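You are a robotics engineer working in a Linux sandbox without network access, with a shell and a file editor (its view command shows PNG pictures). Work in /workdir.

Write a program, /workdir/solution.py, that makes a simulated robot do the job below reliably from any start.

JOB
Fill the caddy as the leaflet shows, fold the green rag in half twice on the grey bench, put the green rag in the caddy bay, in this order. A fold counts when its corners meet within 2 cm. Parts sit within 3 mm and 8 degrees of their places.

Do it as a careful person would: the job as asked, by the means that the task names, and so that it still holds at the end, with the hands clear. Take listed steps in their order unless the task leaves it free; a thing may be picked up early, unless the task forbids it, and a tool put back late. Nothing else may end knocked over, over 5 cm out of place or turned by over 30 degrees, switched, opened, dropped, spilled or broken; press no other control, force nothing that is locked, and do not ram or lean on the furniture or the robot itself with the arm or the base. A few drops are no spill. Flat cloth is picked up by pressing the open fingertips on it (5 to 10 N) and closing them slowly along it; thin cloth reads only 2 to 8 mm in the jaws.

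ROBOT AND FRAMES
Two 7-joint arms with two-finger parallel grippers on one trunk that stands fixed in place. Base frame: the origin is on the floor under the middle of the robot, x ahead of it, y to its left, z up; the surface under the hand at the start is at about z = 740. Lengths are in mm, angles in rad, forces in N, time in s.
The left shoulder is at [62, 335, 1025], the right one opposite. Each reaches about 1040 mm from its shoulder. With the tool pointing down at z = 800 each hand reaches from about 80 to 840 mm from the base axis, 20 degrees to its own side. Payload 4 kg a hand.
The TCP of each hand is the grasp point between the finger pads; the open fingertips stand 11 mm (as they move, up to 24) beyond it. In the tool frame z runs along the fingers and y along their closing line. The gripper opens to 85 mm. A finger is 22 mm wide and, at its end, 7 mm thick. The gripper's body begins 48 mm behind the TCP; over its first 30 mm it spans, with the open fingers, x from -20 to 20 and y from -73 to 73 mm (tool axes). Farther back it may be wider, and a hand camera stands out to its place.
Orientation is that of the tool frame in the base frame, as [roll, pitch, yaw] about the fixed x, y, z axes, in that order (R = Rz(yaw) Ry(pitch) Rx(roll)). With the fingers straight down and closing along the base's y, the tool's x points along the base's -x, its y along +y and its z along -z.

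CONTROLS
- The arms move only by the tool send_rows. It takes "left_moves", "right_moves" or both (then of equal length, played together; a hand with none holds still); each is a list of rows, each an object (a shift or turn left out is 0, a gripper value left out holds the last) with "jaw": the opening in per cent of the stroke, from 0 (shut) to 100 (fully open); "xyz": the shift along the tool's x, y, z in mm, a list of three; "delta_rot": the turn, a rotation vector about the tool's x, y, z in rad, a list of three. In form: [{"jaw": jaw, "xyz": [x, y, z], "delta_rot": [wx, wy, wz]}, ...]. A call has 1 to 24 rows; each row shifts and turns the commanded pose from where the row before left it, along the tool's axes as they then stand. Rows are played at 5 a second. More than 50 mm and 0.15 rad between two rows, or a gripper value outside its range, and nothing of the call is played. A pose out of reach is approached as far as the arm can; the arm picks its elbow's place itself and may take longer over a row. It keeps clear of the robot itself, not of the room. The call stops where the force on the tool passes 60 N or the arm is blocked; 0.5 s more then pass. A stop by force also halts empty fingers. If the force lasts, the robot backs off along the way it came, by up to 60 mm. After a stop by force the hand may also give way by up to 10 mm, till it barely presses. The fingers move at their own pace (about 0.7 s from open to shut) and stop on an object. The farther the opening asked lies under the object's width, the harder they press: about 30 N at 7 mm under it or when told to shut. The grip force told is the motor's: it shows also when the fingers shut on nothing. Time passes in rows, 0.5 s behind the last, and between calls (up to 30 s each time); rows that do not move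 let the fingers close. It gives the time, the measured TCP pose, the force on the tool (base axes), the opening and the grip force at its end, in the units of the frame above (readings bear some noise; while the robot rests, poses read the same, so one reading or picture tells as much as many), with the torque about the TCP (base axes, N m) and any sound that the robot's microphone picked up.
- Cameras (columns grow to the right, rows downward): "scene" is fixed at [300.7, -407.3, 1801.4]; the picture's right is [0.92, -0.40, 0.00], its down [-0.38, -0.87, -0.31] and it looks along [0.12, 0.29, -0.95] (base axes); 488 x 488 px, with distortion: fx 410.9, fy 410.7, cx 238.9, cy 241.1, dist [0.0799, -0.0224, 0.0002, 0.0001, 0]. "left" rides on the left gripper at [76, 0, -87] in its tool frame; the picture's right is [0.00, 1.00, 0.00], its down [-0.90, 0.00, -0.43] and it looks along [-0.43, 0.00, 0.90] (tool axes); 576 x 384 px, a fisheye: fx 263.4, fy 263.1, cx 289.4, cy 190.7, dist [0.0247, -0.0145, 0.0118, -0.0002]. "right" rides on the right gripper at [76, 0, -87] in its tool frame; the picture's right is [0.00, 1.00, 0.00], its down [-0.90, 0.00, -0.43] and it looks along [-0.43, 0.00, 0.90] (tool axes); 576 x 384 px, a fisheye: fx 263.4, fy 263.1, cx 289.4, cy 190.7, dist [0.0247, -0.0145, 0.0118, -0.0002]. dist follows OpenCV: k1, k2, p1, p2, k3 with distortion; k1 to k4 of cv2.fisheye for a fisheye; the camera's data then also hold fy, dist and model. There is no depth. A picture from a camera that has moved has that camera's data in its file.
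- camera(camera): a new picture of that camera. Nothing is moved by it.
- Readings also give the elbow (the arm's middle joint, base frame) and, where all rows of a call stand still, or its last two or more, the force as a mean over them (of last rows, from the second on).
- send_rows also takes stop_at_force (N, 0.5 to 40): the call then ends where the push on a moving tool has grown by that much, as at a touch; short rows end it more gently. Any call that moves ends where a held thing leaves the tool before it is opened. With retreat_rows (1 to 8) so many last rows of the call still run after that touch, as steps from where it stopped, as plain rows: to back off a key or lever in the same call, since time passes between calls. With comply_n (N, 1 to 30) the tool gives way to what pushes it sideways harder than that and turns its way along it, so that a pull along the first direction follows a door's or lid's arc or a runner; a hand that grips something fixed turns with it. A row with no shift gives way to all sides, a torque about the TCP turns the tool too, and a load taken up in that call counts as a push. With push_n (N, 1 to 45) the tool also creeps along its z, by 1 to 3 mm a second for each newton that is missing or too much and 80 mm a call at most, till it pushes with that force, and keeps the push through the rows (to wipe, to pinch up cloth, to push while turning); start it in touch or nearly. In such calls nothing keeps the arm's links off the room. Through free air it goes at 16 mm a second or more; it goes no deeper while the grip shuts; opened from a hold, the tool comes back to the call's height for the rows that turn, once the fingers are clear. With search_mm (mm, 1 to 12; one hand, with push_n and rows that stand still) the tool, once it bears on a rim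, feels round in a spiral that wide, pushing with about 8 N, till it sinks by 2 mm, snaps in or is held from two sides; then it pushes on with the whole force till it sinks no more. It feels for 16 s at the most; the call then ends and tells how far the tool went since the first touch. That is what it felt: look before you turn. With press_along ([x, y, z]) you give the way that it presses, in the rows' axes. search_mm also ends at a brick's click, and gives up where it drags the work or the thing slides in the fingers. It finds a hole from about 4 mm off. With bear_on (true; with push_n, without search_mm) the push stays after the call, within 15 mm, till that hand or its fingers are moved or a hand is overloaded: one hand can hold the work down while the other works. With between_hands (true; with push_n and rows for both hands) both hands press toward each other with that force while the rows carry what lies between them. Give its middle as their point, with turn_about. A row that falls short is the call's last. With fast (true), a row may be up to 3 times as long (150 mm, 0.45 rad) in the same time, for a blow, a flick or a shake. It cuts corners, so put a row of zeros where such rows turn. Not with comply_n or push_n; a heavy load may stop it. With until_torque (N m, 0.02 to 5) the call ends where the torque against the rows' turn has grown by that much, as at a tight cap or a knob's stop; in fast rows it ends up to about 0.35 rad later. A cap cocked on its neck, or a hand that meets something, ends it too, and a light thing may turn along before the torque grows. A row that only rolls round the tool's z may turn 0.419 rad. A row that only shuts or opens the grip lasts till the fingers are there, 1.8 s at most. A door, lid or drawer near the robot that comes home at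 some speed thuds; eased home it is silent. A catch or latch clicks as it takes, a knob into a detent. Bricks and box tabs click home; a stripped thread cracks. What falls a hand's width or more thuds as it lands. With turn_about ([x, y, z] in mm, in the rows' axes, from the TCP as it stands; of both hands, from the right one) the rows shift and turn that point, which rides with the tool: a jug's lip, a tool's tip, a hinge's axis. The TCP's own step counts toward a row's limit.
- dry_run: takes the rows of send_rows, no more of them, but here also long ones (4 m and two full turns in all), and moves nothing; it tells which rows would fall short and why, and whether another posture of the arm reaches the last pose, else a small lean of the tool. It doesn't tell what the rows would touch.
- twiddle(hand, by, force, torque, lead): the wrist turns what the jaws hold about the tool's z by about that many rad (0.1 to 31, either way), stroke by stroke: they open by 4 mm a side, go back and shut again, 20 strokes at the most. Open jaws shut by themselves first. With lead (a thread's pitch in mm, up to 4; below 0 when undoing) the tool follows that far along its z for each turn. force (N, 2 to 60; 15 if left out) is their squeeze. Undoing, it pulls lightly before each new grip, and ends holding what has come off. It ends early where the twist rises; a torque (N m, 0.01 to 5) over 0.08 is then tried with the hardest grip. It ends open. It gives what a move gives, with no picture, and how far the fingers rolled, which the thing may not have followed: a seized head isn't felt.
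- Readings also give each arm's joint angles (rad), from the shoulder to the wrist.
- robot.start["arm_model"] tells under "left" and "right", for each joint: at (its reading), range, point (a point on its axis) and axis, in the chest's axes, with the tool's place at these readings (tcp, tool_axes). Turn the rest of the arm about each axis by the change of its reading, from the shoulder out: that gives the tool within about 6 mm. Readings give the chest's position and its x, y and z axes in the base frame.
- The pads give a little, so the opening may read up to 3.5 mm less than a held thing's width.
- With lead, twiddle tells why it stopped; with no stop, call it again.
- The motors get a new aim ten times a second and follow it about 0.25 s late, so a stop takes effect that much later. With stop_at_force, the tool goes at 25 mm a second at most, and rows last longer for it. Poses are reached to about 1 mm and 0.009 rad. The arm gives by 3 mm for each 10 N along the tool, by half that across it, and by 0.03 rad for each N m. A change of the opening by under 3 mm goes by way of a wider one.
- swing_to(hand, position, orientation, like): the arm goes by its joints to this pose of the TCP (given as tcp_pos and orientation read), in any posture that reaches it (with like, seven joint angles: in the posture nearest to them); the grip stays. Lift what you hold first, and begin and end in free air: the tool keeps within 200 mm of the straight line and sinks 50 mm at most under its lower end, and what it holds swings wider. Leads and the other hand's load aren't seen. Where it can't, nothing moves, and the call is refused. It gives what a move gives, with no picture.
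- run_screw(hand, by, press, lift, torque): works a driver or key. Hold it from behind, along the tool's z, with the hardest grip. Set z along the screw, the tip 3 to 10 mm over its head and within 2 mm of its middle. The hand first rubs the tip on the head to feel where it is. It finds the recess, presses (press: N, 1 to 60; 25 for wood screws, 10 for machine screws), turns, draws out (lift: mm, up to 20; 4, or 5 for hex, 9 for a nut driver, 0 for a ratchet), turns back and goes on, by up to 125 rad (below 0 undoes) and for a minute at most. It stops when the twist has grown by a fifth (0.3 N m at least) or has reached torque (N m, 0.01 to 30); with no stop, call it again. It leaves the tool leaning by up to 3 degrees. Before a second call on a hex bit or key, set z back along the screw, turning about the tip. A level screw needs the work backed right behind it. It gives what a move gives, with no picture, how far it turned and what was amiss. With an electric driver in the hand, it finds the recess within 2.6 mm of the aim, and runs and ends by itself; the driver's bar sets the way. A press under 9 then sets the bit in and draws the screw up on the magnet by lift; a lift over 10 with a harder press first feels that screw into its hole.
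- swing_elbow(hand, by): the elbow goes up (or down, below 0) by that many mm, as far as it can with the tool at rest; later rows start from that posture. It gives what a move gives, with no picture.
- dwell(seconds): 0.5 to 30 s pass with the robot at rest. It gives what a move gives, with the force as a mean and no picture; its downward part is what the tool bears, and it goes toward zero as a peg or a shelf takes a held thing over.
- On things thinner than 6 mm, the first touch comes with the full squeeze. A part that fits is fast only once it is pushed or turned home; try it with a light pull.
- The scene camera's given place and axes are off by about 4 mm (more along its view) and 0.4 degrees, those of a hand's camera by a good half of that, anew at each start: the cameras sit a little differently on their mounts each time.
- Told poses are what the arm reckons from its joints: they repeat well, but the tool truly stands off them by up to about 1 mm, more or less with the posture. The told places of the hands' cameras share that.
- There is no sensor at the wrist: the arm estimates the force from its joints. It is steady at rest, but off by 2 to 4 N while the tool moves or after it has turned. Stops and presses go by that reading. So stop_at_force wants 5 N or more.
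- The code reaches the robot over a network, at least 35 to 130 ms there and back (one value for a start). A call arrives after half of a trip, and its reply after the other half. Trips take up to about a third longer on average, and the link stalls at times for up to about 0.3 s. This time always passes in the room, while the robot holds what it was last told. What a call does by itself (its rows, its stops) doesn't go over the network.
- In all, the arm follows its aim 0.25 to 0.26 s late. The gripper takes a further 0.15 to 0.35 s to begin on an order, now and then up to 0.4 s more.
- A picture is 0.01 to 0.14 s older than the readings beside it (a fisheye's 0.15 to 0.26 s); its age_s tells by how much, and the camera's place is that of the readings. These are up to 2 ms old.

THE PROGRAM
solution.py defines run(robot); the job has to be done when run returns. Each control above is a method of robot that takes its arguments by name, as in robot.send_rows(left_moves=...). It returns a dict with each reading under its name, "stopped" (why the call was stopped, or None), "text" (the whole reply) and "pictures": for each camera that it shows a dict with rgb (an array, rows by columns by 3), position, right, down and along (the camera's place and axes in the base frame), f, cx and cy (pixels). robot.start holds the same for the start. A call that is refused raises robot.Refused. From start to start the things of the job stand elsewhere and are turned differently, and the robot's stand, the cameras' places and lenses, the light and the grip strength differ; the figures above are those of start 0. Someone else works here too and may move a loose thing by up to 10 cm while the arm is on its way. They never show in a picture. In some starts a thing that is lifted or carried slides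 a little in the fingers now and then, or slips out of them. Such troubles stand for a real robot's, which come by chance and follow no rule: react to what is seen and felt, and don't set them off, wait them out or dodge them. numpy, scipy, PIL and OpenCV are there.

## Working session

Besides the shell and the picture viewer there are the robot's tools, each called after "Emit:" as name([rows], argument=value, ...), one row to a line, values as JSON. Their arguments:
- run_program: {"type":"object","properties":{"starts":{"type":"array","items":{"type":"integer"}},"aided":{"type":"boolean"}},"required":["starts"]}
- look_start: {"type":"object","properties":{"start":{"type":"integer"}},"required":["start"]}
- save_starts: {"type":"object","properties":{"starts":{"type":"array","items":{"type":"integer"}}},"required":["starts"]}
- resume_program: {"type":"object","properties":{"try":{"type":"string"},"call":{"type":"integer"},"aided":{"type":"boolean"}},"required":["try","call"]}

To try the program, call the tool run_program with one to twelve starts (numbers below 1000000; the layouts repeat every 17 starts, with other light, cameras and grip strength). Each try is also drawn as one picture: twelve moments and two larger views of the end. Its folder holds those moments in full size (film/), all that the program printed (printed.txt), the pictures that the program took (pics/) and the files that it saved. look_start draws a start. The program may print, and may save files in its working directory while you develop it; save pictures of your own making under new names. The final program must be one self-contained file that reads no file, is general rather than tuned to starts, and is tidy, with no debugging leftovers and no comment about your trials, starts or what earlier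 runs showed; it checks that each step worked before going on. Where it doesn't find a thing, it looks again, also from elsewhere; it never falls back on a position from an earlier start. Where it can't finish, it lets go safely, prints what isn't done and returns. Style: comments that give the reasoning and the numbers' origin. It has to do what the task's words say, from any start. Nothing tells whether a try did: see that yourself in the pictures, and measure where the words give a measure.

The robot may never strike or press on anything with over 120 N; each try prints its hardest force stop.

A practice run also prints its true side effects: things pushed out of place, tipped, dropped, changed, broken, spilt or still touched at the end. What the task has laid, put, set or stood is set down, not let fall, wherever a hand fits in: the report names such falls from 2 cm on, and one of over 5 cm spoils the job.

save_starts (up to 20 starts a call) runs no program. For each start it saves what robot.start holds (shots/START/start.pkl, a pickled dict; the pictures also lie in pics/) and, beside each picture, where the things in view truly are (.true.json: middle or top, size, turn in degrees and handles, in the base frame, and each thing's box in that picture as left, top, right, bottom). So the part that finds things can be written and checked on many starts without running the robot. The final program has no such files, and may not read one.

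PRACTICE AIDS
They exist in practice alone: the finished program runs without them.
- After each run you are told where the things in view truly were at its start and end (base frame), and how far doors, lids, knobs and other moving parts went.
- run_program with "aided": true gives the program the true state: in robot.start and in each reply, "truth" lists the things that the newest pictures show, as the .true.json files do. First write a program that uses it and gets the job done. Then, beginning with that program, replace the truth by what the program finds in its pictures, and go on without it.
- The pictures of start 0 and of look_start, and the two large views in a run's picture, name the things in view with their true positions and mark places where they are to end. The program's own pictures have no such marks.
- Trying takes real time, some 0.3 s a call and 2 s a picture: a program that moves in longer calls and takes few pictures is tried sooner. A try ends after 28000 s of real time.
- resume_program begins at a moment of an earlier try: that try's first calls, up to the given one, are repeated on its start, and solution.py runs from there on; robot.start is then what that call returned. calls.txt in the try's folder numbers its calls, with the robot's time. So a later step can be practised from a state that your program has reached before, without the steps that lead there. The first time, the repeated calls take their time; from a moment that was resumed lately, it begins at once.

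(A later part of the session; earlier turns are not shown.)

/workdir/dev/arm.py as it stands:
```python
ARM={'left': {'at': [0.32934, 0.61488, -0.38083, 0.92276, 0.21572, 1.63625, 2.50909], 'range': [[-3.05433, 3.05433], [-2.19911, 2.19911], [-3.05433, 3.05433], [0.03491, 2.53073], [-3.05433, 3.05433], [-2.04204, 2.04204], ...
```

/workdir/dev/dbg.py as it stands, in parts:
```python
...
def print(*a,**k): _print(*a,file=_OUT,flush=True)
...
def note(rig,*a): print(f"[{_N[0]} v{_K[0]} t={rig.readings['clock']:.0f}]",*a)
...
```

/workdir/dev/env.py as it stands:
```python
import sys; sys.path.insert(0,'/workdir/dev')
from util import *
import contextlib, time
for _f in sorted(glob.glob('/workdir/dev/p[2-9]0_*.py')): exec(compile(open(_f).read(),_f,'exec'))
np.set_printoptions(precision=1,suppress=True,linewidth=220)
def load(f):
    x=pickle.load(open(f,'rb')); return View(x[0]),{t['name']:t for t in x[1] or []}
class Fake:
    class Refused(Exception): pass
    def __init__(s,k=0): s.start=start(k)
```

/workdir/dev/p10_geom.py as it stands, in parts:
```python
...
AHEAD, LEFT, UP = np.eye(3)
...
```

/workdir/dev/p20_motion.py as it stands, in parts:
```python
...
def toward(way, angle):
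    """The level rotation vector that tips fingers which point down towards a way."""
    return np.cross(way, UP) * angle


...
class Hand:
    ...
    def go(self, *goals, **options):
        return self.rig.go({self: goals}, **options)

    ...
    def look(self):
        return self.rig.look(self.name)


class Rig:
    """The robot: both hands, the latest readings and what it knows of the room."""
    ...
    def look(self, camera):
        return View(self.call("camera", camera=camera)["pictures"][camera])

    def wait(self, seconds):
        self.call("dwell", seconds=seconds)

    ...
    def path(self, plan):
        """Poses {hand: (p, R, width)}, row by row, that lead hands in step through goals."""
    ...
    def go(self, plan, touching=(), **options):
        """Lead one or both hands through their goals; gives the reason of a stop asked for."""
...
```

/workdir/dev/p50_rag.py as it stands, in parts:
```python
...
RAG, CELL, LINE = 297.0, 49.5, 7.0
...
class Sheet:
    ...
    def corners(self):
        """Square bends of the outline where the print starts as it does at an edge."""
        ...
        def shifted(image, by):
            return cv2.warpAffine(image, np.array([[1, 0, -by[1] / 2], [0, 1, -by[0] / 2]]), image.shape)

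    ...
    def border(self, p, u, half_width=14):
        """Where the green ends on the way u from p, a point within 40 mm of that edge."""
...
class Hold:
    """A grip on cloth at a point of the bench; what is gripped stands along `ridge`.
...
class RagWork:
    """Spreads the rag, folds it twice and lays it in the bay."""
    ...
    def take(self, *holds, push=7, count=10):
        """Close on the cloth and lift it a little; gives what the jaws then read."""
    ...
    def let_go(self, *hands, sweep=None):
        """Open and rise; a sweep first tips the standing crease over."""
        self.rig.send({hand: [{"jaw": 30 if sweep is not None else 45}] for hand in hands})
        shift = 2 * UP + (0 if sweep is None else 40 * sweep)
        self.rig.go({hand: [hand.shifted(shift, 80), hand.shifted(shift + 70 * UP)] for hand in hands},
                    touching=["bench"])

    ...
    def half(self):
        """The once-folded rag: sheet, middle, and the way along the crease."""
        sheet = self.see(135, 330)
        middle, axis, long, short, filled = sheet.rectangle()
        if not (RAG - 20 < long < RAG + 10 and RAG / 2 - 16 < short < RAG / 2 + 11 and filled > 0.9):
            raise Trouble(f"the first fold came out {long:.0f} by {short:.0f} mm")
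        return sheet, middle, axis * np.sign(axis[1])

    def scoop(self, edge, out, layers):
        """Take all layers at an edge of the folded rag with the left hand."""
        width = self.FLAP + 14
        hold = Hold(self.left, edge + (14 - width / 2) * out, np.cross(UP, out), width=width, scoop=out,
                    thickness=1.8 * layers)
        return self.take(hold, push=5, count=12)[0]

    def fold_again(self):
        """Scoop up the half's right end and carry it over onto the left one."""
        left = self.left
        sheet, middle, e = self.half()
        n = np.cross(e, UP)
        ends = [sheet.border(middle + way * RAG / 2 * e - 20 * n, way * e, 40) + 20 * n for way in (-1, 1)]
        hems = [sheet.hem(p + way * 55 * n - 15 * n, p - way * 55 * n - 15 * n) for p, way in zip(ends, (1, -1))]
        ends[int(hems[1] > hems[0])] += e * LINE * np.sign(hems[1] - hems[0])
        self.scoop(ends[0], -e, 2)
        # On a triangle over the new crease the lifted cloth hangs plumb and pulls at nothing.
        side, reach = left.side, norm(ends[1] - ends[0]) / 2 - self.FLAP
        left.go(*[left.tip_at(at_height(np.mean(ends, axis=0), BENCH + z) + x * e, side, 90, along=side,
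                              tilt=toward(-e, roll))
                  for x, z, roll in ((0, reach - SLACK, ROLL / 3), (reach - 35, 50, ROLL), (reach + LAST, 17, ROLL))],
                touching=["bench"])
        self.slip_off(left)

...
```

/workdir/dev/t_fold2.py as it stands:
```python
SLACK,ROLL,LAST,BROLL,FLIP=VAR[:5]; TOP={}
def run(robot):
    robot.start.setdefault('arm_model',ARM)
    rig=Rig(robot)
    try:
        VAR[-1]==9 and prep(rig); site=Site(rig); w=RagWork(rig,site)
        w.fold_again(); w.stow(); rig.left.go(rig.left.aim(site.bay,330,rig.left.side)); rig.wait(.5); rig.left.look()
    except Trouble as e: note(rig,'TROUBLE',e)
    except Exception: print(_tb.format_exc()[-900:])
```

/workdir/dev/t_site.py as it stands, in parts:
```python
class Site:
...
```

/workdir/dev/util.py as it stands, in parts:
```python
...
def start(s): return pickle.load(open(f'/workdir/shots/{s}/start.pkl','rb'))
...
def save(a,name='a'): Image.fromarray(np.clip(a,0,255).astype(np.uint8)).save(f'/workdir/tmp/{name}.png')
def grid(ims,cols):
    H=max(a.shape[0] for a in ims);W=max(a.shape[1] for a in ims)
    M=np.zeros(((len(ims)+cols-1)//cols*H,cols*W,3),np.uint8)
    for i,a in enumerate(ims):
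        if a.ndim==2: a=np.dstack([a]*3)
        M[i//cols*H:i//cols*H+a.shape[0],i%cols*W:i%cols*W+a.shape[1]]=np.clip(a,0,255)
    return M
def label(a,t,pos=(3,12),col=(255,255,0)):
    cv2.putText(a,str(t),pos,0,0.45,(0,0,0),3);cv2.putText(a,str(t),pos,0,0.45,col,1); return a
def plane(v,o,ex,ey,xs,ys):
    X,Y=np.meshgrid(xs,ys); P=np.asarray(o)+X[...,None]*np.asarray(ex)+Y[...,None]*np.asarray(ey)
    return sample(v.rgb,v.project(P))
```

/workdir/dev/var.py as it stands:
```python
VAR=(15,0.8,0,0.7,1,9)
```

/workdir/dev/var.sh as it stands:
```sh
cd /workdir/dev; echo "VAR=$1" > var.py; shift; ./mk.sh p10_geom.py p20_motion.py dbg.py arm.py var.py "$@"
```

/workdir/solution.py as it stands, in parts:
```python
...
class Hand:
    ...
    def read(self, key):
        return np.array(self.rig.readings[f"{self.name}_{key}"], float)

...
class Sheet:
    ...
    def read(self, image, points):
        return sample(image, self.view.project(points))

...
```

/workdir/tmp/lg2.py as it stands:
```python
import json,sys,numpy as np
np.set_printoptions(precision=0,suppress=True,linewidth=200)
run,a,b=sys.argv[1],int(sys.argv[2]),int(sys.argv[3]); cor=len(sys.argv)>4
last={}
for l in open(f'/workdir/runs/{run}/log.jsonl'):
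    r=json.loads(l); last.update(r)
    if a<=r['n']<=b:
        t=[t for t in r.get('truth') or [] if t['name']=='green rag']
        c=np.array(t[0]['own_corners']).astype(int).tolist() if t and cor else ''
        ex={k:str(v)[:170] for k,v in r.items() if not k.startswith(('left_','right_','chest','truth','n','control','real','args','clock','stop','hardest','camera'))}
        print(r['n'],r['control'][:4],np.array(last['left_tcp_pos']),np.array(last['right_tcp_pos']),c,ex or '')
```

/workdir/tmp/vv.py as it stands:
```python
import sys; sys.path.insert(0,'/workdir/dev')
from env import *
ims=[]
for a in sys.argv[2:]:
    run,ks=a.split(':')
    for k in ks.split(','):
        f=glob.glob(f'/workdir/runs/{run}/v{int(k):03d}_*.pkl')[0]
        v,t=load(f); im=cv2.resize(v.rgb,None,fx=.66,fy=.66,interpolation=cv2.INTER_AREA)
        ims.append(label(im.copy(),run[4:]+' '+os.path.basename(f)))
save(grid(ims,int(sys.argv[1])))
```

```bash
cd /workdir; python3 dev/fake.py 2 027_start2/v009 027_start2/v009 2>&1 | tail; dev/var.sh "(15,0.8,0,0.7,1)" p50_rag.py dbg_rag.py t_site.py t_fold2.py
```

```text
[8 v1 t=17] HALF top-bottom [[-3, -3], [-8, -6]] z [2, 1, 1, 1] [297.6 144.9   0.9]
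[13 v1 t=26] take L w2.6 c3@80
[14 v1 t=31] held 2.6 moved-fixed [14, -294, 0] max 298 x [6, -11, -3, 9] y [-148, 144, 150, -145] z [2, 1, 1, 1]
[16 v1 t=33] off moved-fixed [14, -294, 0] max 298 x [6, -11, -3, 9] y [-148, 144, 150, -145] z [2, 1, 1, 1]
[19 v2 t=36] TROUBLE the second fold came out 298 by 145 mm
```

Emit:
resume_program(try="016_start15", call=84, aided=true)

```text
start 15: the program ran to its end; ended at 240 s after 14 calls; force stops 0; side effects: none; picture: runs/028_start15/film.png
truly, at the start (base frame, mm): paint caddy middle [530.0, -130.0, 757.0], turned 178.0 degrees; orange dropper bottle middle [611.0, -354.0, 779.0], turned 115.0 degrees; brown dropper bottle middle [606.0, -607.0, 779.0], turned 170.0 degrees; grey dropper bottle middle [417.0, -558.0, 779.0], turned 130.0 degrees; yellow pigment jar middle [669.0, -472.0, 761.0], turned -139.0 degrees; white rinsing cup middle [393.0, -398.0, 768.0], turned 77.0 degrees; red stippling brush middle [510.0, -435.0, 818.0], turned -90.0 degrees; green rag middle [539.0, 184.0, 759.0], its own corners [[556.0, 240.0, 746.0], [454.0, 213.0, 743.0], [617.0, 201.0, 762.0], [638.0, 213.0, 741.0]], 25% lying open; grey bench top [775.0, -70.0, 740.0], turned -90.0 degrees; caddy bay top [468.0, -128.0, 746.0], turned 178.0 degrees; bottle board middle [515.0, -435.0, 753.0], turned -90.0 degrees; paint caddy leaflet middle [853.0, -194.0, 873.0], turned -90.0 degrees
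truly, at the end (base frame, mm): paint caddy middle [530.0, -130.0, 757.0], turned 178.0 degrees; orange dropper bottle middle [611.0, -354.0, 779.0], turned 115.0 degrees; brown dropper bottle middle [606.0, -607.0, 779.0], turned 170.0 degrees; grey dropper bottle middle [417.0, -558.0, 779.0], turned 130.0 degrees; yellow pigment jar middle [669.0, -472.0, 761.0], turned -139.0 degrees; white rinsing cup middle [393.0, -398.0, 768.0], turned 77.0 degrees; red stippling brush middle [510.0, -435.0, 818.0], turned -90.0 degrees; green rag middle [522.0, 282.0, 746.0], its own corners [[434.0, 188.0, 741.0], [460.0, 348.0, 755.0], [453.0, 380.0, 741.0], [461.0, 376.0, 741.0]], 35% lying open; grey bench top [775.0, -70.0, 740.0], turned -90.0 degrees; caddy bay top [468.0, -128.0, 746.0], turned 178.0 degrees; bottle board middle [515.0, -435.0, 753.0], turned -90.0 degrees
```

```bash
cd /workdir; cat runs/028*/out.txt
```

```text
[3 v1 t=218] HALF top-bottom [[4, -2], [8, -5]] z [1, 9, 1, 1] [296.  146.8   0.9]
[8 v1 t=228] take L w2.0 c1@69
[9 v1 t=233] held 2.0 moved-fixed [-10, -110, 8] max 192 x [-17, 6, 1, 9] y [-134, 25, 57, 53] z [1, 17, 1, 1]
[11 v1 t=236] off moved-fixed [-10, -110, 7] max 193 x [-18, 8, 1, 9] y [-135, 25, 57, 53] z [1, 15, 1, 1]
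[14 v2 t=240] TROUBLE the second fold came out 222 by 163 mm
```

```bash
cd /workdir; python3 tmp/vv.py 2 028_start15:1,2; python3 tmp/lg2.py 028_start15 3 14 c; ls runs/028_start15/film
```

```text
3 came [487. 215. 982.] [ 450. -200. 1059.] [[464, 64, 741], [460, 66, 749], [459, 361, 741], [467, 356, 741]] {'taken': ''}
4 send [530.  72. 767.] [ 450. -200. 1059.] [[464, 64, 741], [460, 66, 749], [459, 361, 741], [467, 356, 741]] {"left joints allow a turn about the tool's z of": '[4.363, -3.316]'}
5 send [530.  72. 765.] [ 450. -200. 1059.] [[464, 64, 741], [459, 66, 749], [459, 361, 741], [467, 356, 741]] {"left joints allow a turn about the tool's z of": '[4.363, -3.316]'}
6 send [531.  92. 767.] [ 450. -200. 1059.] [[470, 72, 741], [468, 73, 742], [458, 364, 741], [466, 359, 741]] {"left joints allow a turn about the tool's z of": '[4.363, -3.316]'}
7 send [531.  93. 782.] [ 450. -200. 1059.] [[466, 71, 741], [465, 74, 757], [458, 364, 741], [466, 359, 741]] {"left joints allow a turn about the tool's z of": '[4.363, -3.316]'}
8 send [531.  93. 782.] [ 450. -200. 1059.] [[465, 71, 741], [465, 74, 757], [458, 364, 741], [466, 359, 741]] {"left joints allow a turn about the tool's z of": '[4.363, -3.316]'}
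9 send [529. 351. 774.] [ 450. -200. 1059.] [[435, 188, 741], [458, 347, 757], [453, 379, 741], [461, 375, 741]] {"left joints allow a turn about the tool's z of": '[3.491, -4.363]'}
10 send [529. 351. 774.] [ 450. -200. 1059.] [[434, 188, 741], [460, 348, 753], [453, 379, 741], [461, 375, 741]] {"left joints allow a turn about the tool's z of": '[3.491, -4.363]'}
11 send [528. 380. 863.] [ 450. -200. 1059.] [[434, 188, 741], [460, 348, 755], [453, 380, 741], [461, 376, 741]] {"left joints allow a turn about the tool's z of": '[3.491, -4.189]'}
12 send [482. 216. 950.] [ 451. -200. 1059.] [[434, 188, 741], [460, 348, 755], [453, 380, 741], [461, 376, 741]] {"left joints allow a turn about the tool's z of": '[4.363, -3.84]'}
13 dwel [483. 216. 951.] [ 451. -200. 1059.] [[434, 188, 741], [460, 348, 755], [453, 380, 741], [461, 376, 741]] 
14 came [483. 216. 951.] [ 451. -200. 1059.] [[434, 188, 741], [460, 348, 755], [453, 380, 741], [461, 376, 741]] {'taken': ''}
00_0s.png
01_25s.png
02_39s.png
03_57s.png
04_71s.png
05_93s.png
06_106s.png
07_129s.png
08_148s.png
09_179s.png
10_206s.png
11_240s.png
```

View /workdir/tmp/a.png

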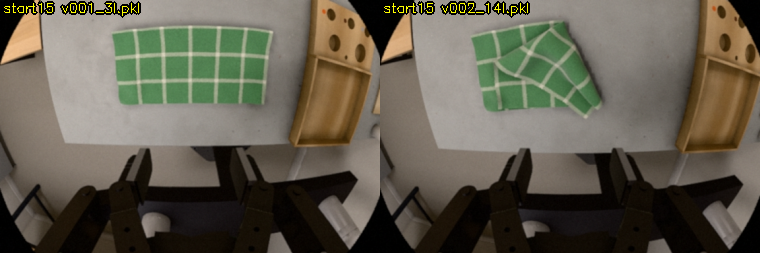

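View /workdir/runs/028_start15/film.png

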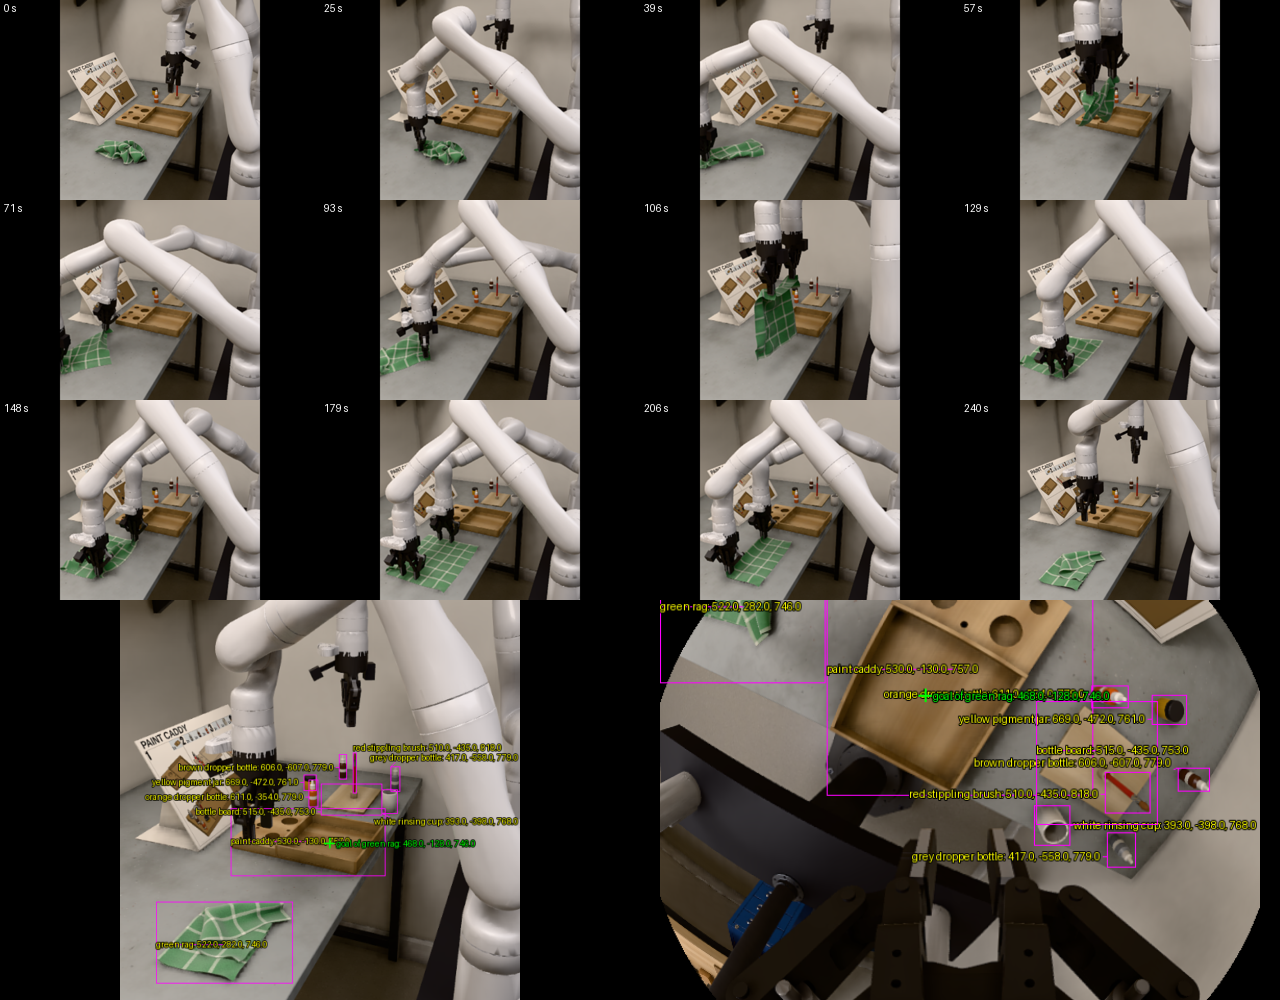

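```bash
cd /workdir; cat > dev/t_scoop.py <<'EOF'
def run(robot):
    robot.start.setdefault('arm_model',ARM)
    rig=Rig(robot)
    try:
        site=Site(rig); w=RagWork(rig,site); left=w.left
        sheet,middle,e=w.half(); n=np.cross(e,UP); o=w._order
        for way,ids,(inside,outside,thick,push,count,off) in zip((-1,1),(o[:2],o[2:]),VAR):
            c=corners(rig); out=way*e
            edge=sheet.border(middle+RAG/2*out-20*n,out,40)+20*n
            edge=edge+out*max((c[ids]-edge)@out)+off*n
            width=inside+outside
            h=Hold(left,edge+(outside-width/2)*out,n,width=width,scoop=out,thickness=thick)
            try: w.take(h,push=push,count=count)
            except Trouble as t: note(rig,t)
            c1=corners(rig)
            left.go(left.shifted(50*UP-35*out,90),touching=['bench']); rig.wait(.5); left.look(); c2=corners(rig)
            note(rig,way,(inside,outside,thick,push,count,off),'w',left.width,'in',((c-c1)[ids]@out).round(),((c-c2)[ids]@out).round(),'z',(c2[ids,2]-740).round())
            left.go(left.shifted(-52*UP+50*out,90),touching=['bench']); w.let_go(left)
    except Trouble as e: note(rig,'TROUBLE',e)
    except Exception: print(_tb.format_exc()[-900:])
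EOF
dev/var.sh "[(28,12,7,6,12,0),(28,12,10,6,12,0)]" p50_rag.py dbg_rag.py t_site.py t_scoop.py
```

```text
(no output)
```

Emit:
resume_program(try="016_start15", call=84, aided=true)

```text
start 15: the program ran to its end; ended at 254 s after 25 calls; force stops 0; side effects: none; picture: runs/029_start15/film.png
truly, at the start (base frame, mm): paint caddy middle [530.0, -130.0, 757.0], turned 178.0 degrees; orange dropper bottle middle [611.0, -354.0, 779.0], turned 115.0 degrees; brown dropper bottle middle [606.0, -607.0, 779.0], turned 170.0 degrees; grey dropper bottle middle [417.0, -558.0, 779.0], turned 130.0 degrees; yellow pigment jar middle [669.0, -472.0, 761.0], turned -139.0 degrees; white rinsing cup middle [393.0, -398.0, 768.0], turned 77.0 degrees; red stippling brush middle [510.0, -435.0, 818.0], turned -90.0 degrees; green rag middle [539.0, 184.0, 759.0], its own corners [[556.0, 240.0, 746.0], [454.0, 213.0, 743.0], [617.0, 201.0, 762.0], [638.0, 213.0, 741.0]], 25% lying open; grey bench top [775.0, -70.0, 740.0], turned -90.0 degrees; caddy bay top [468.0, -128.0, 746.0], turned 178.0 degrees; bottle board middle [515.0, -435.0, 753.0], turned -90.0 degrees; paint caddy leaflet middle [853.0, -194.0, 873.0], turned -90.0 degrees
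truly, at the end (base frame, mm): paint caddy middle [530.0, -130.0, 757.0], turned 178.0 degrees; orange dropper bottle middle [611.0, -354.0, 779.0], turned 115.0 degrees; brown dropper bottle middle [606.0, -607.0, 779.0], turned 170.0 degrees; grey dropper bottle middle [417.0, -558.0, 779.0], turned 130.0 degrees; yellow pigment jar middle [669.0, -472.0, 761.0], turned -139.0 degrees; white rinsing cup middle [393.0, -398.0, 768.0], turned 77.0 degrees; red stippling brush middle [510.0, -435.0, 818.0], turned -90.0 degrees; green rag middle [528.0, 208.0, 743.0], its own corners [[460.0, 58.0, 741.0], [481.0, 68.0, 743.0], [459.0, 357.0, 742.0], [463.0, 355.0, 741.0]], 51% lying open; grey bench top [775.0, -70.0, 740.0], turned -90.0 degrees; caddy bay top [468.0, -128.0, 746.0], turned 178.0 degrees; bottle board middle [515.0, -435.0, 753.0], turned -90.0 degrees
```

```bash
cd /workdir; cat runs/029*/out.txt; python3 tmp/vv.py 2 029_start15:2,3
```

```text
[3 v1 t=218] HALF top-bottom [[4, -2], [8, -5]] z [1, 9, 1, 1] [295.9 146.7   0.9]
[8 v1 t=228] the fingers missed the cloth
[11 v2 t=231] -1 (28, 12, 7, 6, 12, 0) w 1.2 in [11. 13.] [ 4. 22.] z [ 2. 40.]
[19 v2 t=246] take L w2.0 c3@63
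[22 v3 t=249] 1 (28, 12, 10, 6, 12, 0) w 2.0 in [12. 17.] [50. 54.] z [65. 70.]
```

View /workdir/tmp/a.png

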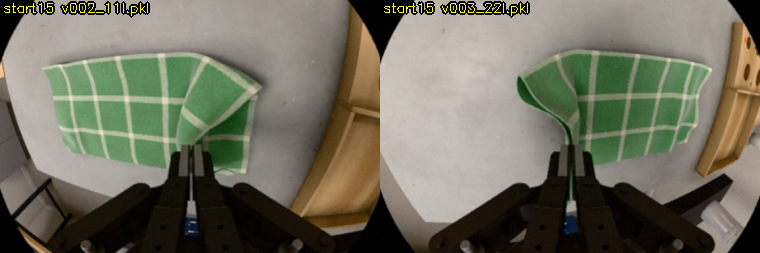

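```bash
cd /workdir; sed -i 's/sheet,middle,e=w.half(); n=/sheet,middle,e=w.half(); rig.look=lambda c:None; n=/' dev/t_scoop.py; dev/var.sh "[(28,12,10,6,12,0),(28,12,4,6,12,0)]" p50_rag.py dbg_rag.py t_site.py t_scoop.py
```

```text
(no output)
```

Emit:
resume_program(try="016_start15", call=84, aided=true)

```text
start 15: the program ran to its end; ended at 253 s after 23 calls; force stops 0; side effects: none; picture: runs/030_start15/film.png
truly, at the start (base frame, mm): paint caddy middle [530.0, -130.0, 757.0], turned 178.0 degrees; orange dropper bottle middle [611.0, -354.0, 779.0], turned 115.0 degrees; brown dropper bottle middle [606.0, -607.0, 779.0], turned 170.0 degrees; grey dropper bottle middle [417.0, -558.0, 779.0], turned 130.0 degrees; yellow pigment jar middle [669.0, -472.0, 761.0], turned -139.0 degrees; white rinsing cup middle [393.0, -398.0, 768.0], turned 77.0 degrees; red stippling brush middle [510.0, -435.0, 818.0], turned -90.0 degrees; green rag middle [539.0, 184.0, 759.0], its own corners [[556.0, 240.0, 746.0], [454.0, 213.0, 743.0], [617.0, 201.0, 762.0], [638.0, 213.0, 741.0]], 25% lying open; grey bench top [775.0, -70.0, 740.0], turned -90.0 degrees; caddy bay top [468.0, -128.0, 746.0], turned 178.0 degrees; bottle board middle [515.0, -435.0, 753.0], turned -90.0 degrees; paint caddy leaflet middle [853.0, -194.0, 873.0], turned -90.0 degrees
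truly, at the end (base frame, mm): paint caddy middle [530.0, -130.0, 757.0], turned 178.0 degrees; orange dropper bottle middle [611.0, -354.0, 779.0], turned 115.0 degrees; brown dropper bottle middle [606.0, -607.0, 779.0], turned 170.0 degrees; grey dropper bottle middle [417.0, -558.0, 779.0], turned 130.0 degrees; yellow pigment jar middle [669.0, -472.0, 761.0], turned -139.0 degrees; white rinsing cup middle [393.0, -398.0, 768.0], turned 77.0 degrees; red stippling brush middle [510.0, -435.0, 818.0], turned -90.0 degrees; green rag middle [529.0, 218.0, 743.0], its own corners [[460.0, 69.0, 741.0], [481.0, 78.0, 743.0], [463.0, 369.0, 742.0], [465.0, 363.0, 741.0]], 51% lying open; grey bench top [775.0, -70.0, 740.0], turned -90.0 degrees; caddy bay top [468.0, -128.0, 746.0], turned 178.0 degrees; bottle board middle [515.0, -435.0, 753.0], turned -90.0 degrees
```

```bash
cd /workdir; tail -n +2 runs/030*/out.txt; dev/var.sh "[(28,12,14,6,12,0),(28,12,7,15,12,0)]" p50_rag.py dbg_rag.py t_site.py t_scoop.py
```

```text
[8 v1 t=228] the fingers missed the cloth
[10 v1 t=231] -1 (28, 12, 10, 6, 12, 0) w 1.2 in [ 8. 12.] [ 6. 23.] z [ 3. 38.]
[18 v1 t=247] take L w2.0 c3@63
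[20 v1 t=249] 1 (28, 12, 4, 6, 12, 0) w 2.0 in [ 4. 14.] [ 3. 57.] z [14. 89.]
```

Emit:
resume_program(try="016_start15", call=84, aided=true)

```text
start 15: the program ran to its end; ended at 253 s after 23 calls; force stops 0; side effects: none; picture: runs/031_start15/film.png
truly, at the start (base frame, mm): paint caddy middle [530.0, -130.0, 757.0], turned 178.0 degrees; orange dropper bottle middle [611.0, -354.0, 779.0], turned 115.0 degrees; brown dropper bottle middle [606.0, -607.0, 779.0], turned 170.0 degrees; grey dropper bottle middle [417.0, -558.0, 779.0], turned 130.0 degrees; yellow pigment jar middle [669.0, -472.0, 761.0], turned -139.0 degrees; white rinsing cup middle [393.0, -398.0, 768.0], turned 77.0 degrees; red stippling brush middle [510.0, -435.0, 818.0], turned -90.0 degrees; green rag middle [539.0, 184.0, 759.0], its own corners [[556.0, 240.0, 746.0], [454.0, 213.0, 743.0], [617.0, 201.0, 762.0], [638.0, 213.0, 741.0]], 25% lying open; grey bench top [775.0, -70.0, 740.0], turned -90.0 degrees; caddy bay top [468.0, -128.0, 746.0], turned 178.0 degrees; bottle board middle [515.0, -435.0, 753.0], turned -90.0 degrees; paint caddy leaflet middle [853.0, -194.0, 873.0], turned -90.0 degrees
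truly, at the end (base frame, mm): paint caddy middle [530.0, -130.0, 757.0], turned 178.0 degrees; orange dropper bottle middle [611.0, -354.0, 779.0], turned 115.0 degrees; brown dropper bottle middle [606.0, -607.0, 779.0], turned 170.0 degrees; grey dropper bottle middle [417.0, -558.0, 779.0], turned 130.0 degrees; yellow pigment jar middle [669.0, -472.0, 761.0], turned -139.0 degrees; white rinsing cup middle [393.0, -398.0, 768.0], turned 77.0 degrees; red stippling brush middle [510.0, -435.0, 818.0], turned -90.0 degrees; green rag middle [529.0, 208.0, 744.0], its own corners [[461.0, 61.0, 742.0], [500.0, 77.0, 743.0], [457.0, 355.0, 742.0], [462.0, 351.0, 741.0]], 51% lying open; grey bench top [775.0, -70.0, 740.0], turned -90.0 degrees; caddy bay top [468.0, -128.0, 746.0], turned 178.0 degrees; bottle board middle [515.0, -435.0, 753.0], turned -90.0 degrees
```

```bash
cd /workdir; tail -n +2 runs/031*/out.txt
```

```text
[8 v1 t=228] the fingers missed the cloth
[10 v1 t=230] -1 (28, 12, 14, 6, 12, 0) w 0.3 in [10. 12.] [ 5. 25.] z [ 1. 37.]
[18 v1 t=247] take L w2.0 c3@65
[20 v1 t=249] 1 (28, 12, 7, 15, 12, 0) w 2.0 in [10. 11.] [ 9. 42.] z [13. 61.]
```

```bash
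cd /workdir; for r in 016 017 018 019 020 021 022 023; do echo "== $r $(grep -m1 '^VAR' runs/${r}_start15/solution.py | cut -c1-150)"; grep -iE 'closed|pinch|take|hang' runs/${r}_start15/out.txt | tail -4 | cut -c1-130; done; grep -iE "take L w[0-9.]+ c[0-9]@1[0-9][0-9] l[0-9.]+$|HALF|QUART" runs/025*/out.txt runs/026*/out.txt runs/027*/out.txt | cut -c6-150 | head -30
```

```text
== 016 
[6 t=193.3 r=132] closed L [576.  352.8 766.2] 2.4 R [569.  100.9 765.7] 2.4 ([[621, 75, 748], [438, 84, 746], [451, 381, 741], [6
== 017 
[2 t=227.5 r=130] closed L [535.4 212.  766.6] 6.0 R [ 450.2 -200.2 1059.4] 25.7 ([[467, 81, 741], [463, 83, 749], [460, 341, 741]
== 018 
[2 t=223.9 r=19] closed L [535.  212.1 766.5] 2.7 R [ 450.2 -200.2 1059.4] 25.7 ([[483, 72, 741], [478, 77, 749], [469, 342, 741],
== 019 
== 020 VAR=(535,48,9,20)
== 021 VAR=(535,75,7,16)
== 022 VAR=(515,48,7,12)
== 023 VAR=0
025_start0/out.txt:[98 v12 t=232] take L w9.1 c3@100 l0.00
025_start10/out.txt:[89 v8 t=223] HALF top-bottom [[-1, 20], [0, 15]]
025_start10/out.txt:[94 v8 t=236] take L w3.6 c1@120 l0.00
025_start9/out.txt:[152 v19 t=411] take L w4.0 c1@100 l0.00
027_start12/out.txt:[112 v8 t=281] HALF top-bottom [[-9, 3], [-22, 18]] z [1, 5, 5, 1] [294.7 143.7   0.9]
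027_start12/out.txt:[117 v8 t=293] take L w4.8 c3@129 l0.00
027_start2/out.txt:[133 v9 t=322] HALF top-bottom [[-3, -3], [-8, -6]] z [2, 1, 1, 1] [297.6 144.9   0.9]
027_start2/out.txt:[138 v9 t=333] take L w2.8 c1@144 l0.00
027_start2/out.txt:[159 v11 t=371] HALF top-bottom [[16, -18], [-8, -20]] z [1, 1, 1, 1] [306.4 147.5   0.9]
027_start2/out.txt:[164 v11 t=387] take L w2.1 c1@145 l0.00
```

```bash
cd /workdir; for r in 017 018 019 020 021 022; do echo "== $r"; head -7 runs/${r}_start15/out.txt | cut -c1-200; done; python3 - <<'EOF'
import re
s=open('/workdir/runs/017_start15/solution.py').read(); print(s[-1500:])
s=open('/workdir/runs/018_start15/solution.py').read(); print(s[-1300:])
EOF
```

```text
== 017
[2 t=227.5 r=130] closed L [535.4 212.  766.6] 6.0 R [ 450.2 -200.2 1059.4] 25.7 ([[467, 81, 741], [463, 83, 749], [460, 341, 741], [467, 337, 741]], 0.45, 766.0)
[3 t=229.0 r=134] lifted L [534.6 212.5 793.4] 4.4 R [ 450.3 -200.1 1059.3] 25.7 ([[465, 89, 741], [461, 91, 749], [460, 336, 741], [467, 332, 741]], 0.43, 789.0)
[5 t=232.7 r=144] up L [534.2 212.  924.2] 4.4 R [ 450.3 -200.1 1059.3] 25.7 ([[463, 208, 766], [465, 201, 771], [453, 217, 774], [471, 220, 770]], 0.07, 919.0)
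   [call 6] ['right hand out of reach, approached as far as the arm can: row 8 (row 8: the arm would meet the other arm; short by 23.0 mm and 0.017 rad)']
[9 t=240.4 r=168] laid L [534.9 346.9 778.3] 4.8 R [ 449.9 -199.5 1059.5] 25.7 ([[460, 217, 742], [461, 217, 748], [451, 240, 744], [469, 223, 741]], 0.24, 772.0)
[13 t=245.6 r=177] v2 L [ 492.8  279.7 1001.3] 25.7 R [ 449.9 -199.3 1059.4] 25.7 ([[460, 222, 743], [460, 226, 747], [451, 240, 745], [469, 223, 741]], 0.28, 771.0)
== 018
[2 t=223.9 r=19] closed L [535.  212.1 766.5] 2.7 R [ 450.2 -200.2 1059.4] 25.7 ([[483, 72, 741], [478, 77, 749], [469, 342, 741], [476, 344, 742]], 0.44, 785.0)
[3 t=224.9 r=22] lifted L [534.9 211.9 793.6] 2.7 R [ 450.3 -200.1 1059.3] 25.7 ([[483, 77, 741], [479, 81, 748], [470, 339, 741], [478, 342, 742]], 0.43, 810.0)
[6 t=231.2 r=40] A 1 max 42 rel [[4, -6], [-11, -13], [-11, 4], [19, 16]] z [750, 761, 759, 748] -> max 49 rel [[-1, -13], [-15, -6], [-16, 8], [31, 11]] z [741, 741, 741, 741] 2.7
[9 t=238.7 r=63] B 1 max 50 rel [[8, -7], [-15, -11], [-18, -2], [24, 20]] z [746, 759, 757, 755] -> max 52 rel [[5, -14], [-18, -2], [-20, 8], [32, 8]] z [741, 741, 744, 741] 3.2
[12 t=247.1 r=87] C 1 max 48 rel [[9, -8], [-15, -9], [-17, -2], [24, 19]] z [746, 759, 757, 755] -> max 53 rel [[5, -14], [-17, -4], [-21, 10], [32, 8]] z [741, 741, 743, 741] 2.7
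[15 t=253.8 r=108] D 1 max 47 rel [[10, -9], [-16, -8], [-18, -1], [24, 17]] z [744, 758, 756, 754] -> max 54 rel [[3, -16], [-21, -2], [-14, 8], [32, 10]] z [742, 741, 743, 741] 2.7
[18 t=261.3 r=129] E 1 max 46 rel [[8, -9], [-16, -7], [-16, -1], [23, 17]] z [744, 757, 756, 754] -> max 53 rel [[4, -17], [-20, -5], [-16, 13], [32, 10]] z [744, 741, 743, 741] 2.7
== 019
[6 t=235.6 r=45] (535, 212) 48 10 8 dt 9.9 z 766.4 W 6.0 3.2 [ 73  76 340 346] [[474, 65], [470, 67], [460, 347], [470, 354]] 759.0
   [call 12] STOP stopped in row 1 (left hand): the held thing left the tool; the commanded pose is now the measured one
[12 t=248.4 r=72] (535, 212) 48 15 8 dt 5.3 z 766.3 W 3.6 3.6 [ 77  77 341 345] [[508, 62], [507, 62], [473, 349], [482, 352]] 780.0
   [call 18] STOP stopped in row 1 (left hand): the held thing left the tool; the commanded pose is now the measured one
[18 t=265.3 r=117] (535, 212) 48 20 8 dt 9.4 z 766.5 W 5.3 4.4 [ 76  76 339 342] [[519, 67], [518, 67], [492, 347], [503, 349]] 790.0
[24 t=282.2 r=153] (535, 212) 48 10 16 dt 9.8 z 766.8 W 4.4 4.1 [ 89  89 332 337] [[510, 68], [510, 68], [488, 351], [500, 357]] 784.0
[30 t=295.3 r=180] (535, 212) 48 10 3 dt 5.3 z 766.4 W 3.2 3.2 [ 91  92 330 336] [[511, 65], [510, 65], [476, 347], [489, 356]] 780.0
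== 020
[3 t=224.3 r=18] (535, 48, 9, 20) dt 5.6 W 4.4 28.8 [[468, 81], [464, 84], [460, 339], [467, 335]] 767.0
[5 t=228.7 r=28] W 4.4 max 19 rel [[0, 0], [1, -7], [-8, -1], [8, 9]] z [762, 768, 770, 766]
[6 t=232.5 r=38] max 23 rel [[0, -5], [2, -7], [-10, 13], [6, 0]] z [742, 748, 745, 741]
== 021
[3 t=223.1 r=13] (535, 75, 7, 16) dt 4.4 W 4.4 8.3 [[469, 98], [465, 100], [459, 324], [466, 320]] 781.0
[5 t=227.5 r=25] W 4.4 max 28 rel [[2, -6], [2, -14], [-8, 8], [4, 14]] z [779, 783, 783, 785]
[6 t=231.3 r=35] max 38 rel [[-4, -12], [-4, -14], [-14, 12], [22, 14]] z [741, 747, 745, 741]
== 022
[3 t=227.7 r=25] (515, 48, 7, 12) dt 9.0 W 3.2 12.2 [[474, 79], [470, 82], [464, 338], [474, 343]] 793.0
[5 t=231.4 r=33] W 3.2 max 42 rel [[0, -16], [-4, -18], [-18, 18], [21, 16]] z [760, 770, 771, 756]
[6 t=235.1 r=42] max 54 rel [[2, -12], [-3, -8], [-20, 26], [22, -8]] z [741, 745, 744, 741]
ght,[x,yc-span/2,z],np.pi/2,speed))
def go2(rig,*pairs): return rig.go({rig.left:[p[0] for p in pairs],rig.right:[p[1] for p in pairs]})
def edge(rig):
    c=corners(rig); i=np.argsort(c[:,0])[:2]; a,b=c[i[np.argsort(-c[i,1])]]; a[2]=b[2]=740
    e=unit(a-b); n=np.cross(e,UP); return a,b,e,n
def pinch2(rig,holds,w=48,push=6):
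    tcp={k.hand:k.p+UP*(3+11*abs(k.R[2,0]))-k.R[:,2]*tipoff(w) for k in holds}
    rig.go({k.hand:[tg(k.hand,k.p+UP*130,split_pose(k.R)[1],jaw=w),Goal(tcp[k.hand]+UP*14,k.R),Goal(tcp[k.hand]+UP*2,k.R,speed=50)] for k in holds})
    rows=[{'jaw':100*w/85}]*3+[{'jaw':100*j/85} for j in list(np.linspace(w,0,9)[1:])+[0,0]]
    rig.send({k.hand:rows for k in holds},push_n=push); ragnote(rig,'closed')
    rig.go({k.hand:[tg(k.hand,tip(k.hand)+UP*30,side(k.hand),80)] for k in holds}); ragnote(rig,'lifted')
def run(robot):
    robot.start.setdefault('arm_model',ARM)
    rig=Rig(robot); L,R=rig.left,rig.right
    try:
        p=np.array([535,212,740.]); s=0.0
        pinch2(rig,[Hold(L,p,X)])
        L.go(tg(L,at_height(p,900),s,100)); rig.wait(1); ragnote(rig,'up')
        R.go(aim(R,at_height(p,820),330,0.9)); snap(rig,'right','v1'); R.go(Goal([450,-200,1060],tool_down(0.5)))
        L.go(tg(L,at_height(p-Y*30,740+140),s,120),tg(L,at_height(p+Y*135,752),s,120)); ragnote(rig,'laid')
        rig.send({L:[{'jaw':30}]})
        L.go(tg(L,tip(L)+Y*45,s,80),tg(L,tip(L)+Y*45+UP*130,s))
        top(rig,[535,280],'v2',350)
    except Trouble as e: note(rig,'TROUBLE',e)

e(w,0,9)[1:])+[0,0]]
    rig.send({k.hand:rows for k in holds},push_n=push); ragnote(rig,'closed')
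    rig.go({k.hand:[tg(k.hand,tip(k.hand)+UP*30,side(k.hand),80)] for k in holds}); ragnote(rig,'lifted')
def spread4(rig):
    c=corners(rig); d=np.linalg.norm(c[:,None,:2]-c[None,:,:2],axis=2)
    return f"max {d.max():.0f} rel {(c-c.mean(0))[:,:2].round().astype(int).tolist()} z {c[:,2].astype(int).tolist()}"
def run(robot):
    robot.start.setdefault('arm_model',ARM)
    rig=Rig(robot); L,R=rig.left,rig.right
    try:
        p=np.array([535,212,740.]); s=0.0
        pinch2(rig,[Hold(L,p,X)])
        V={'A':[(0,140,120),(165,12,120)],
           'B':[(0,140,120),(30,118,120),(80,118,120),(215,12,120)],
           'C':[(0,140,120),(260,12,120)],
           'D':[(0,140,240),(60,120,240),(220,12,240)],
           'E':[(0,140,120),(165,12,120),(235,12,120)],
           'F':[(0,136,60),(90,112,60),(210,12,60)]}
        for sg in (1,-1):
          for k,path in V.items():
            o=np.array([535,260-sg*135,740.])
            L.go(tg(L,at_height(tip(L),900),s,150),tg(L,at_height(o-sg*Y*10,895),s,200)); rig.wait(1); a=spread4(rig)
            L.go(*[tg(L,o+sg*Y*d+UP*z,s,v) for d,z,v in path]); note(rig,k,sg,a,'->',spread4(rig),L.width)
    except Trouble as e: note(rig,'TROUBLE',e)
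```

```bash
cd /workdir; python3 - <<'EOF'
s=open('dev/p50_rag.py').read()
s=s.replace("        self.scoop(ends[0], -e, 2)\n","        ends = [p + OFF * n for p in ends]\n        self.scoop(ends[0], -e, 3)\n")
s=s.replace("tilt=toward(-e, roll))\n                  for x, z, roll in ((0, reach - SLACK, ROLL / 3), (reach - 35, 50, ROLL), (reach + LAST, 17, ROLL))],",
 "tilt=toward(-e, roll) + toward(-n, pitch))\n                  for x, z, roll, pitch in ((-reach / 2, reach / 2, -0.2, PITCH), (0, reach - SLACK, ROLL / 2, PITCH), (reach - 35, 50, ROLL, 0), (reach + LAST, 17, ROLL, 0))],")
open('dev/p50_rag.py','w').write(s)
EOF
sed -i 's/^SLACK,ROLL,LAST,BROLL,FLIP=VAR\[:5\]/SLACK,ROLL,LAST,BROLL,FLIP,OFF,PITCH=VAR[:7]/' dev/t_fold2.py; dev/var.sh "(15,0.8,0,0.7,1,50,0.2)" p50_rag.py dbg_rag.py t_site.py t_fold2.py
```

```text
(no output)
```

Emit:
resume_program(try="016_start15", call=84, aided=true)

```text
start 15: the program ran to its end; ended at 253 s after 20 calls; force stops 0; side effects: paint rag is still touched; picture: runs/032_start15/film.png
truly, at the start (base frame, mm): paint caddy middle [530.0, -130.0, 757.0], turned 178.0 degrees; orange dropper bottle middle [611.0, -354.0, 779.0], turned 115.0 degrees; brown dropper bottle middle [606.0, -607.0, 779.0], turned 170.0 degrees; grey dropper bottle middle [417.0, -558.0, 779.0], turned 130.0 degrees; yellow pigment jar middle [669.0, -472.0, 761.0], turned -139.0 degrees; white rinsing cup middle [393.0, -398.0, 768.0], turned 77.0 degrees; red stippling brush middle [510.0, -435.0, 818.0], turned -90.0 degrees; green rag middle [539.0, 184.0, 759.0], its own corners [[556.0, 240.0, 746.0], [454.0, 213.0, 743.0], [617.0, 201.0, 762.0], [638.0, 213.0, 741.0]], 25% lying open; grey bench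 top [775.0, -70.0, 740.0], turned -90.0 degrees; caddy bay top [468.0, -128.0, 746.0], turned 178.0 degrees; bottle board middle [515.0, -435.0, 753.0], turned -90.0 degrees; paint caddy leaflet middle [853.0, -194.0, 873.0], turned -90.0 degrees
truly, at the end (base frame, mm): paint caddy middle [530.0, -130.0, 757.0], turned 178.0 degrees; orange dropper bottle middle [611.0, -354.0, 779.0], turned 115.0 degrees; brown dropper bottle middle [606.0, -607.0, 779.0], turned 170.0 degrees; grey dropper bottle middle [417.0, -558.0, 779.0], turned 130.0 degrees; yellow pigment jar middle [669.0, -472.0, 761.0], turned -139.0 degrees; white rinsing cup middle [393.0, -398.0, 768.0], turned 77.0 degrees; red stippling brush middle [510.0, -435.0, 818.0], turned -90.0 degrees; green rag middle [533.0, 319.0, 1014.0], its own corners [[541.0, 318.0, 1096.0], [519.0, 323.0, 1065.0], [487.0, 295.0, 912.0], [481.0, 290.0, 918.0]], 11% lying open; grey bench top [775.0, -70.0, 740.0], turned -90.0 degrees; caddy bay top [468.0, -128.0, 746.0], turned 178.0 degrees; bottle board middle [515.0, -435.0, 753.0], turned -90.0 degrees
```

```bash
cd /workdir; tail -n +2 runs/032*/out.txt; python3 - <<'EOF'
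import sys; sys.path.insert(0,'/workdir/dev')
from env import *
ims=[]
for f in sorted(glob.glob('/workdir/runs/032_start15/v*l.pkl'))[1:]:
    ims.append(load(f)[0].rgb[:250].copy())
for r,k in (('027_start0',3),('027_start3',3),('027_start8',3),('027_start9',3),('027_start2',3)):
    v=load(glob.glob(f'/workdir/runs/{r}/v{k:03d}*')[0])[0]; ims.append(label(v.rgb[:250].copy(),r))
save(grid(ims[:6],2))
EOF
```

```text
[8 v1 t=229] take L w2.0 c1@116
[9 v1 t=233] held 2.0 moved-fixed [76, -133, 28] max 179 x [50, 26, -42, -34] y [-85, -48, 69, 64] z [22, 37, 1, 1]
[11 v1 t=237] off moved-fixed [75, -133, 30] max 179 x [50, 24, -42, -34] y [-85, -48, 69, 64] z [24, 38, 1, 1]
[14 v2 t=241] QUARTER [156.  154.1   0.9] moved-fixed [75, -133, 30] max 179 x [50, 24, -42, -34] y [-85, -48, 69, 64] z [24, 38, 1, 1]
[19 v2 t=250] take L w6.0 c1@7
[20 v2 t=253] TROUBLE the hand does not fit into the bay
```

View /workdir/tmp/a.png

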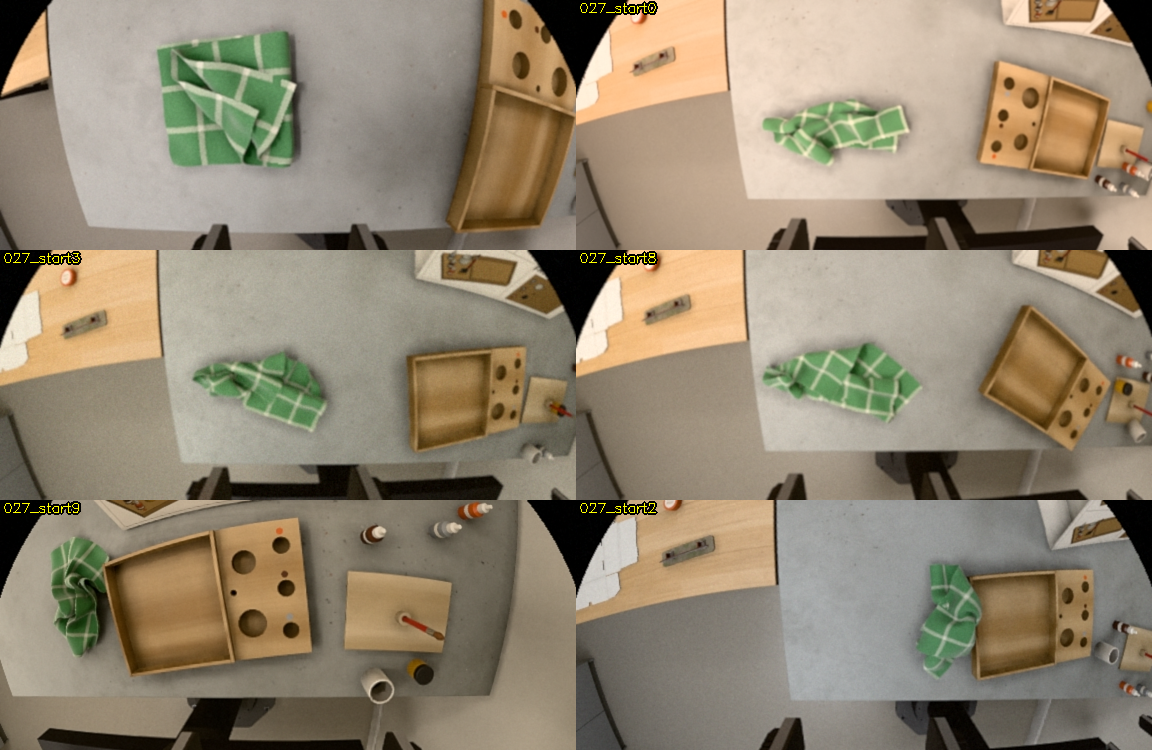

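```bash
cd /workdir; python3 - <<'EOF'
import sys; sys.path.insert(0,'/workdir/dev')
from env import *
lay=pickle.load(open('/workdir/tmp/lay.pkl','rb'))
ims=[]
for r,ks in (('027_start0',(1,3)),('027_start3',(1,3)),('027_start8',(1,3)),('027_start2',(1,9)),('027_start12',(1,8))):
    k=int(r.split('start')[1]); top=lay[k]['grey bench']['top']; F,y1=top[0]-415,top[1]+620
    for kk in ks:
        v=load(glob.glob(f'/workdir/runs/{r}/v{kk:03d}*')[0])[0]
        im=plane(v,[F,y1,740],-LEFT,-AHEAD,np.arange(-110,110,1.0),np.arange(-330,40,1.0)).copy()
        for x in (0,100,200,300): cv2.circle(im,(110,330-x),2,(255,0,0),-1)
        ims.append(label(im,f'{k} {v.pos.round()}'))
save(grid(ims,5))
print([(k,lay[k]['grey bench']['top'][0]-415,lay[k]['grey bench']['top'][1]+620) for k in lay if 'grey bench' in lay[k]])
EOF
```

```text
[(0, 310.0, 600.0), (1, 360.0, 550.0), (2, 360.0, 550.0), (3, 260.0, 450.0), (4, 210.0, 600.0), (6, 360.0, 550.0), (7, 310.0, 500.0), (8, 360.0, 500.0), (9, 310.0, 500.0), (10, 260.0, 400.0), (11, 360.0, 500.0), (12, 310.0, 550.0), (13, 210.0, 550.0), (14, 360.0, 450.0), (15, 360.0, 550.0), (16, 360.0, 500.0)]
```

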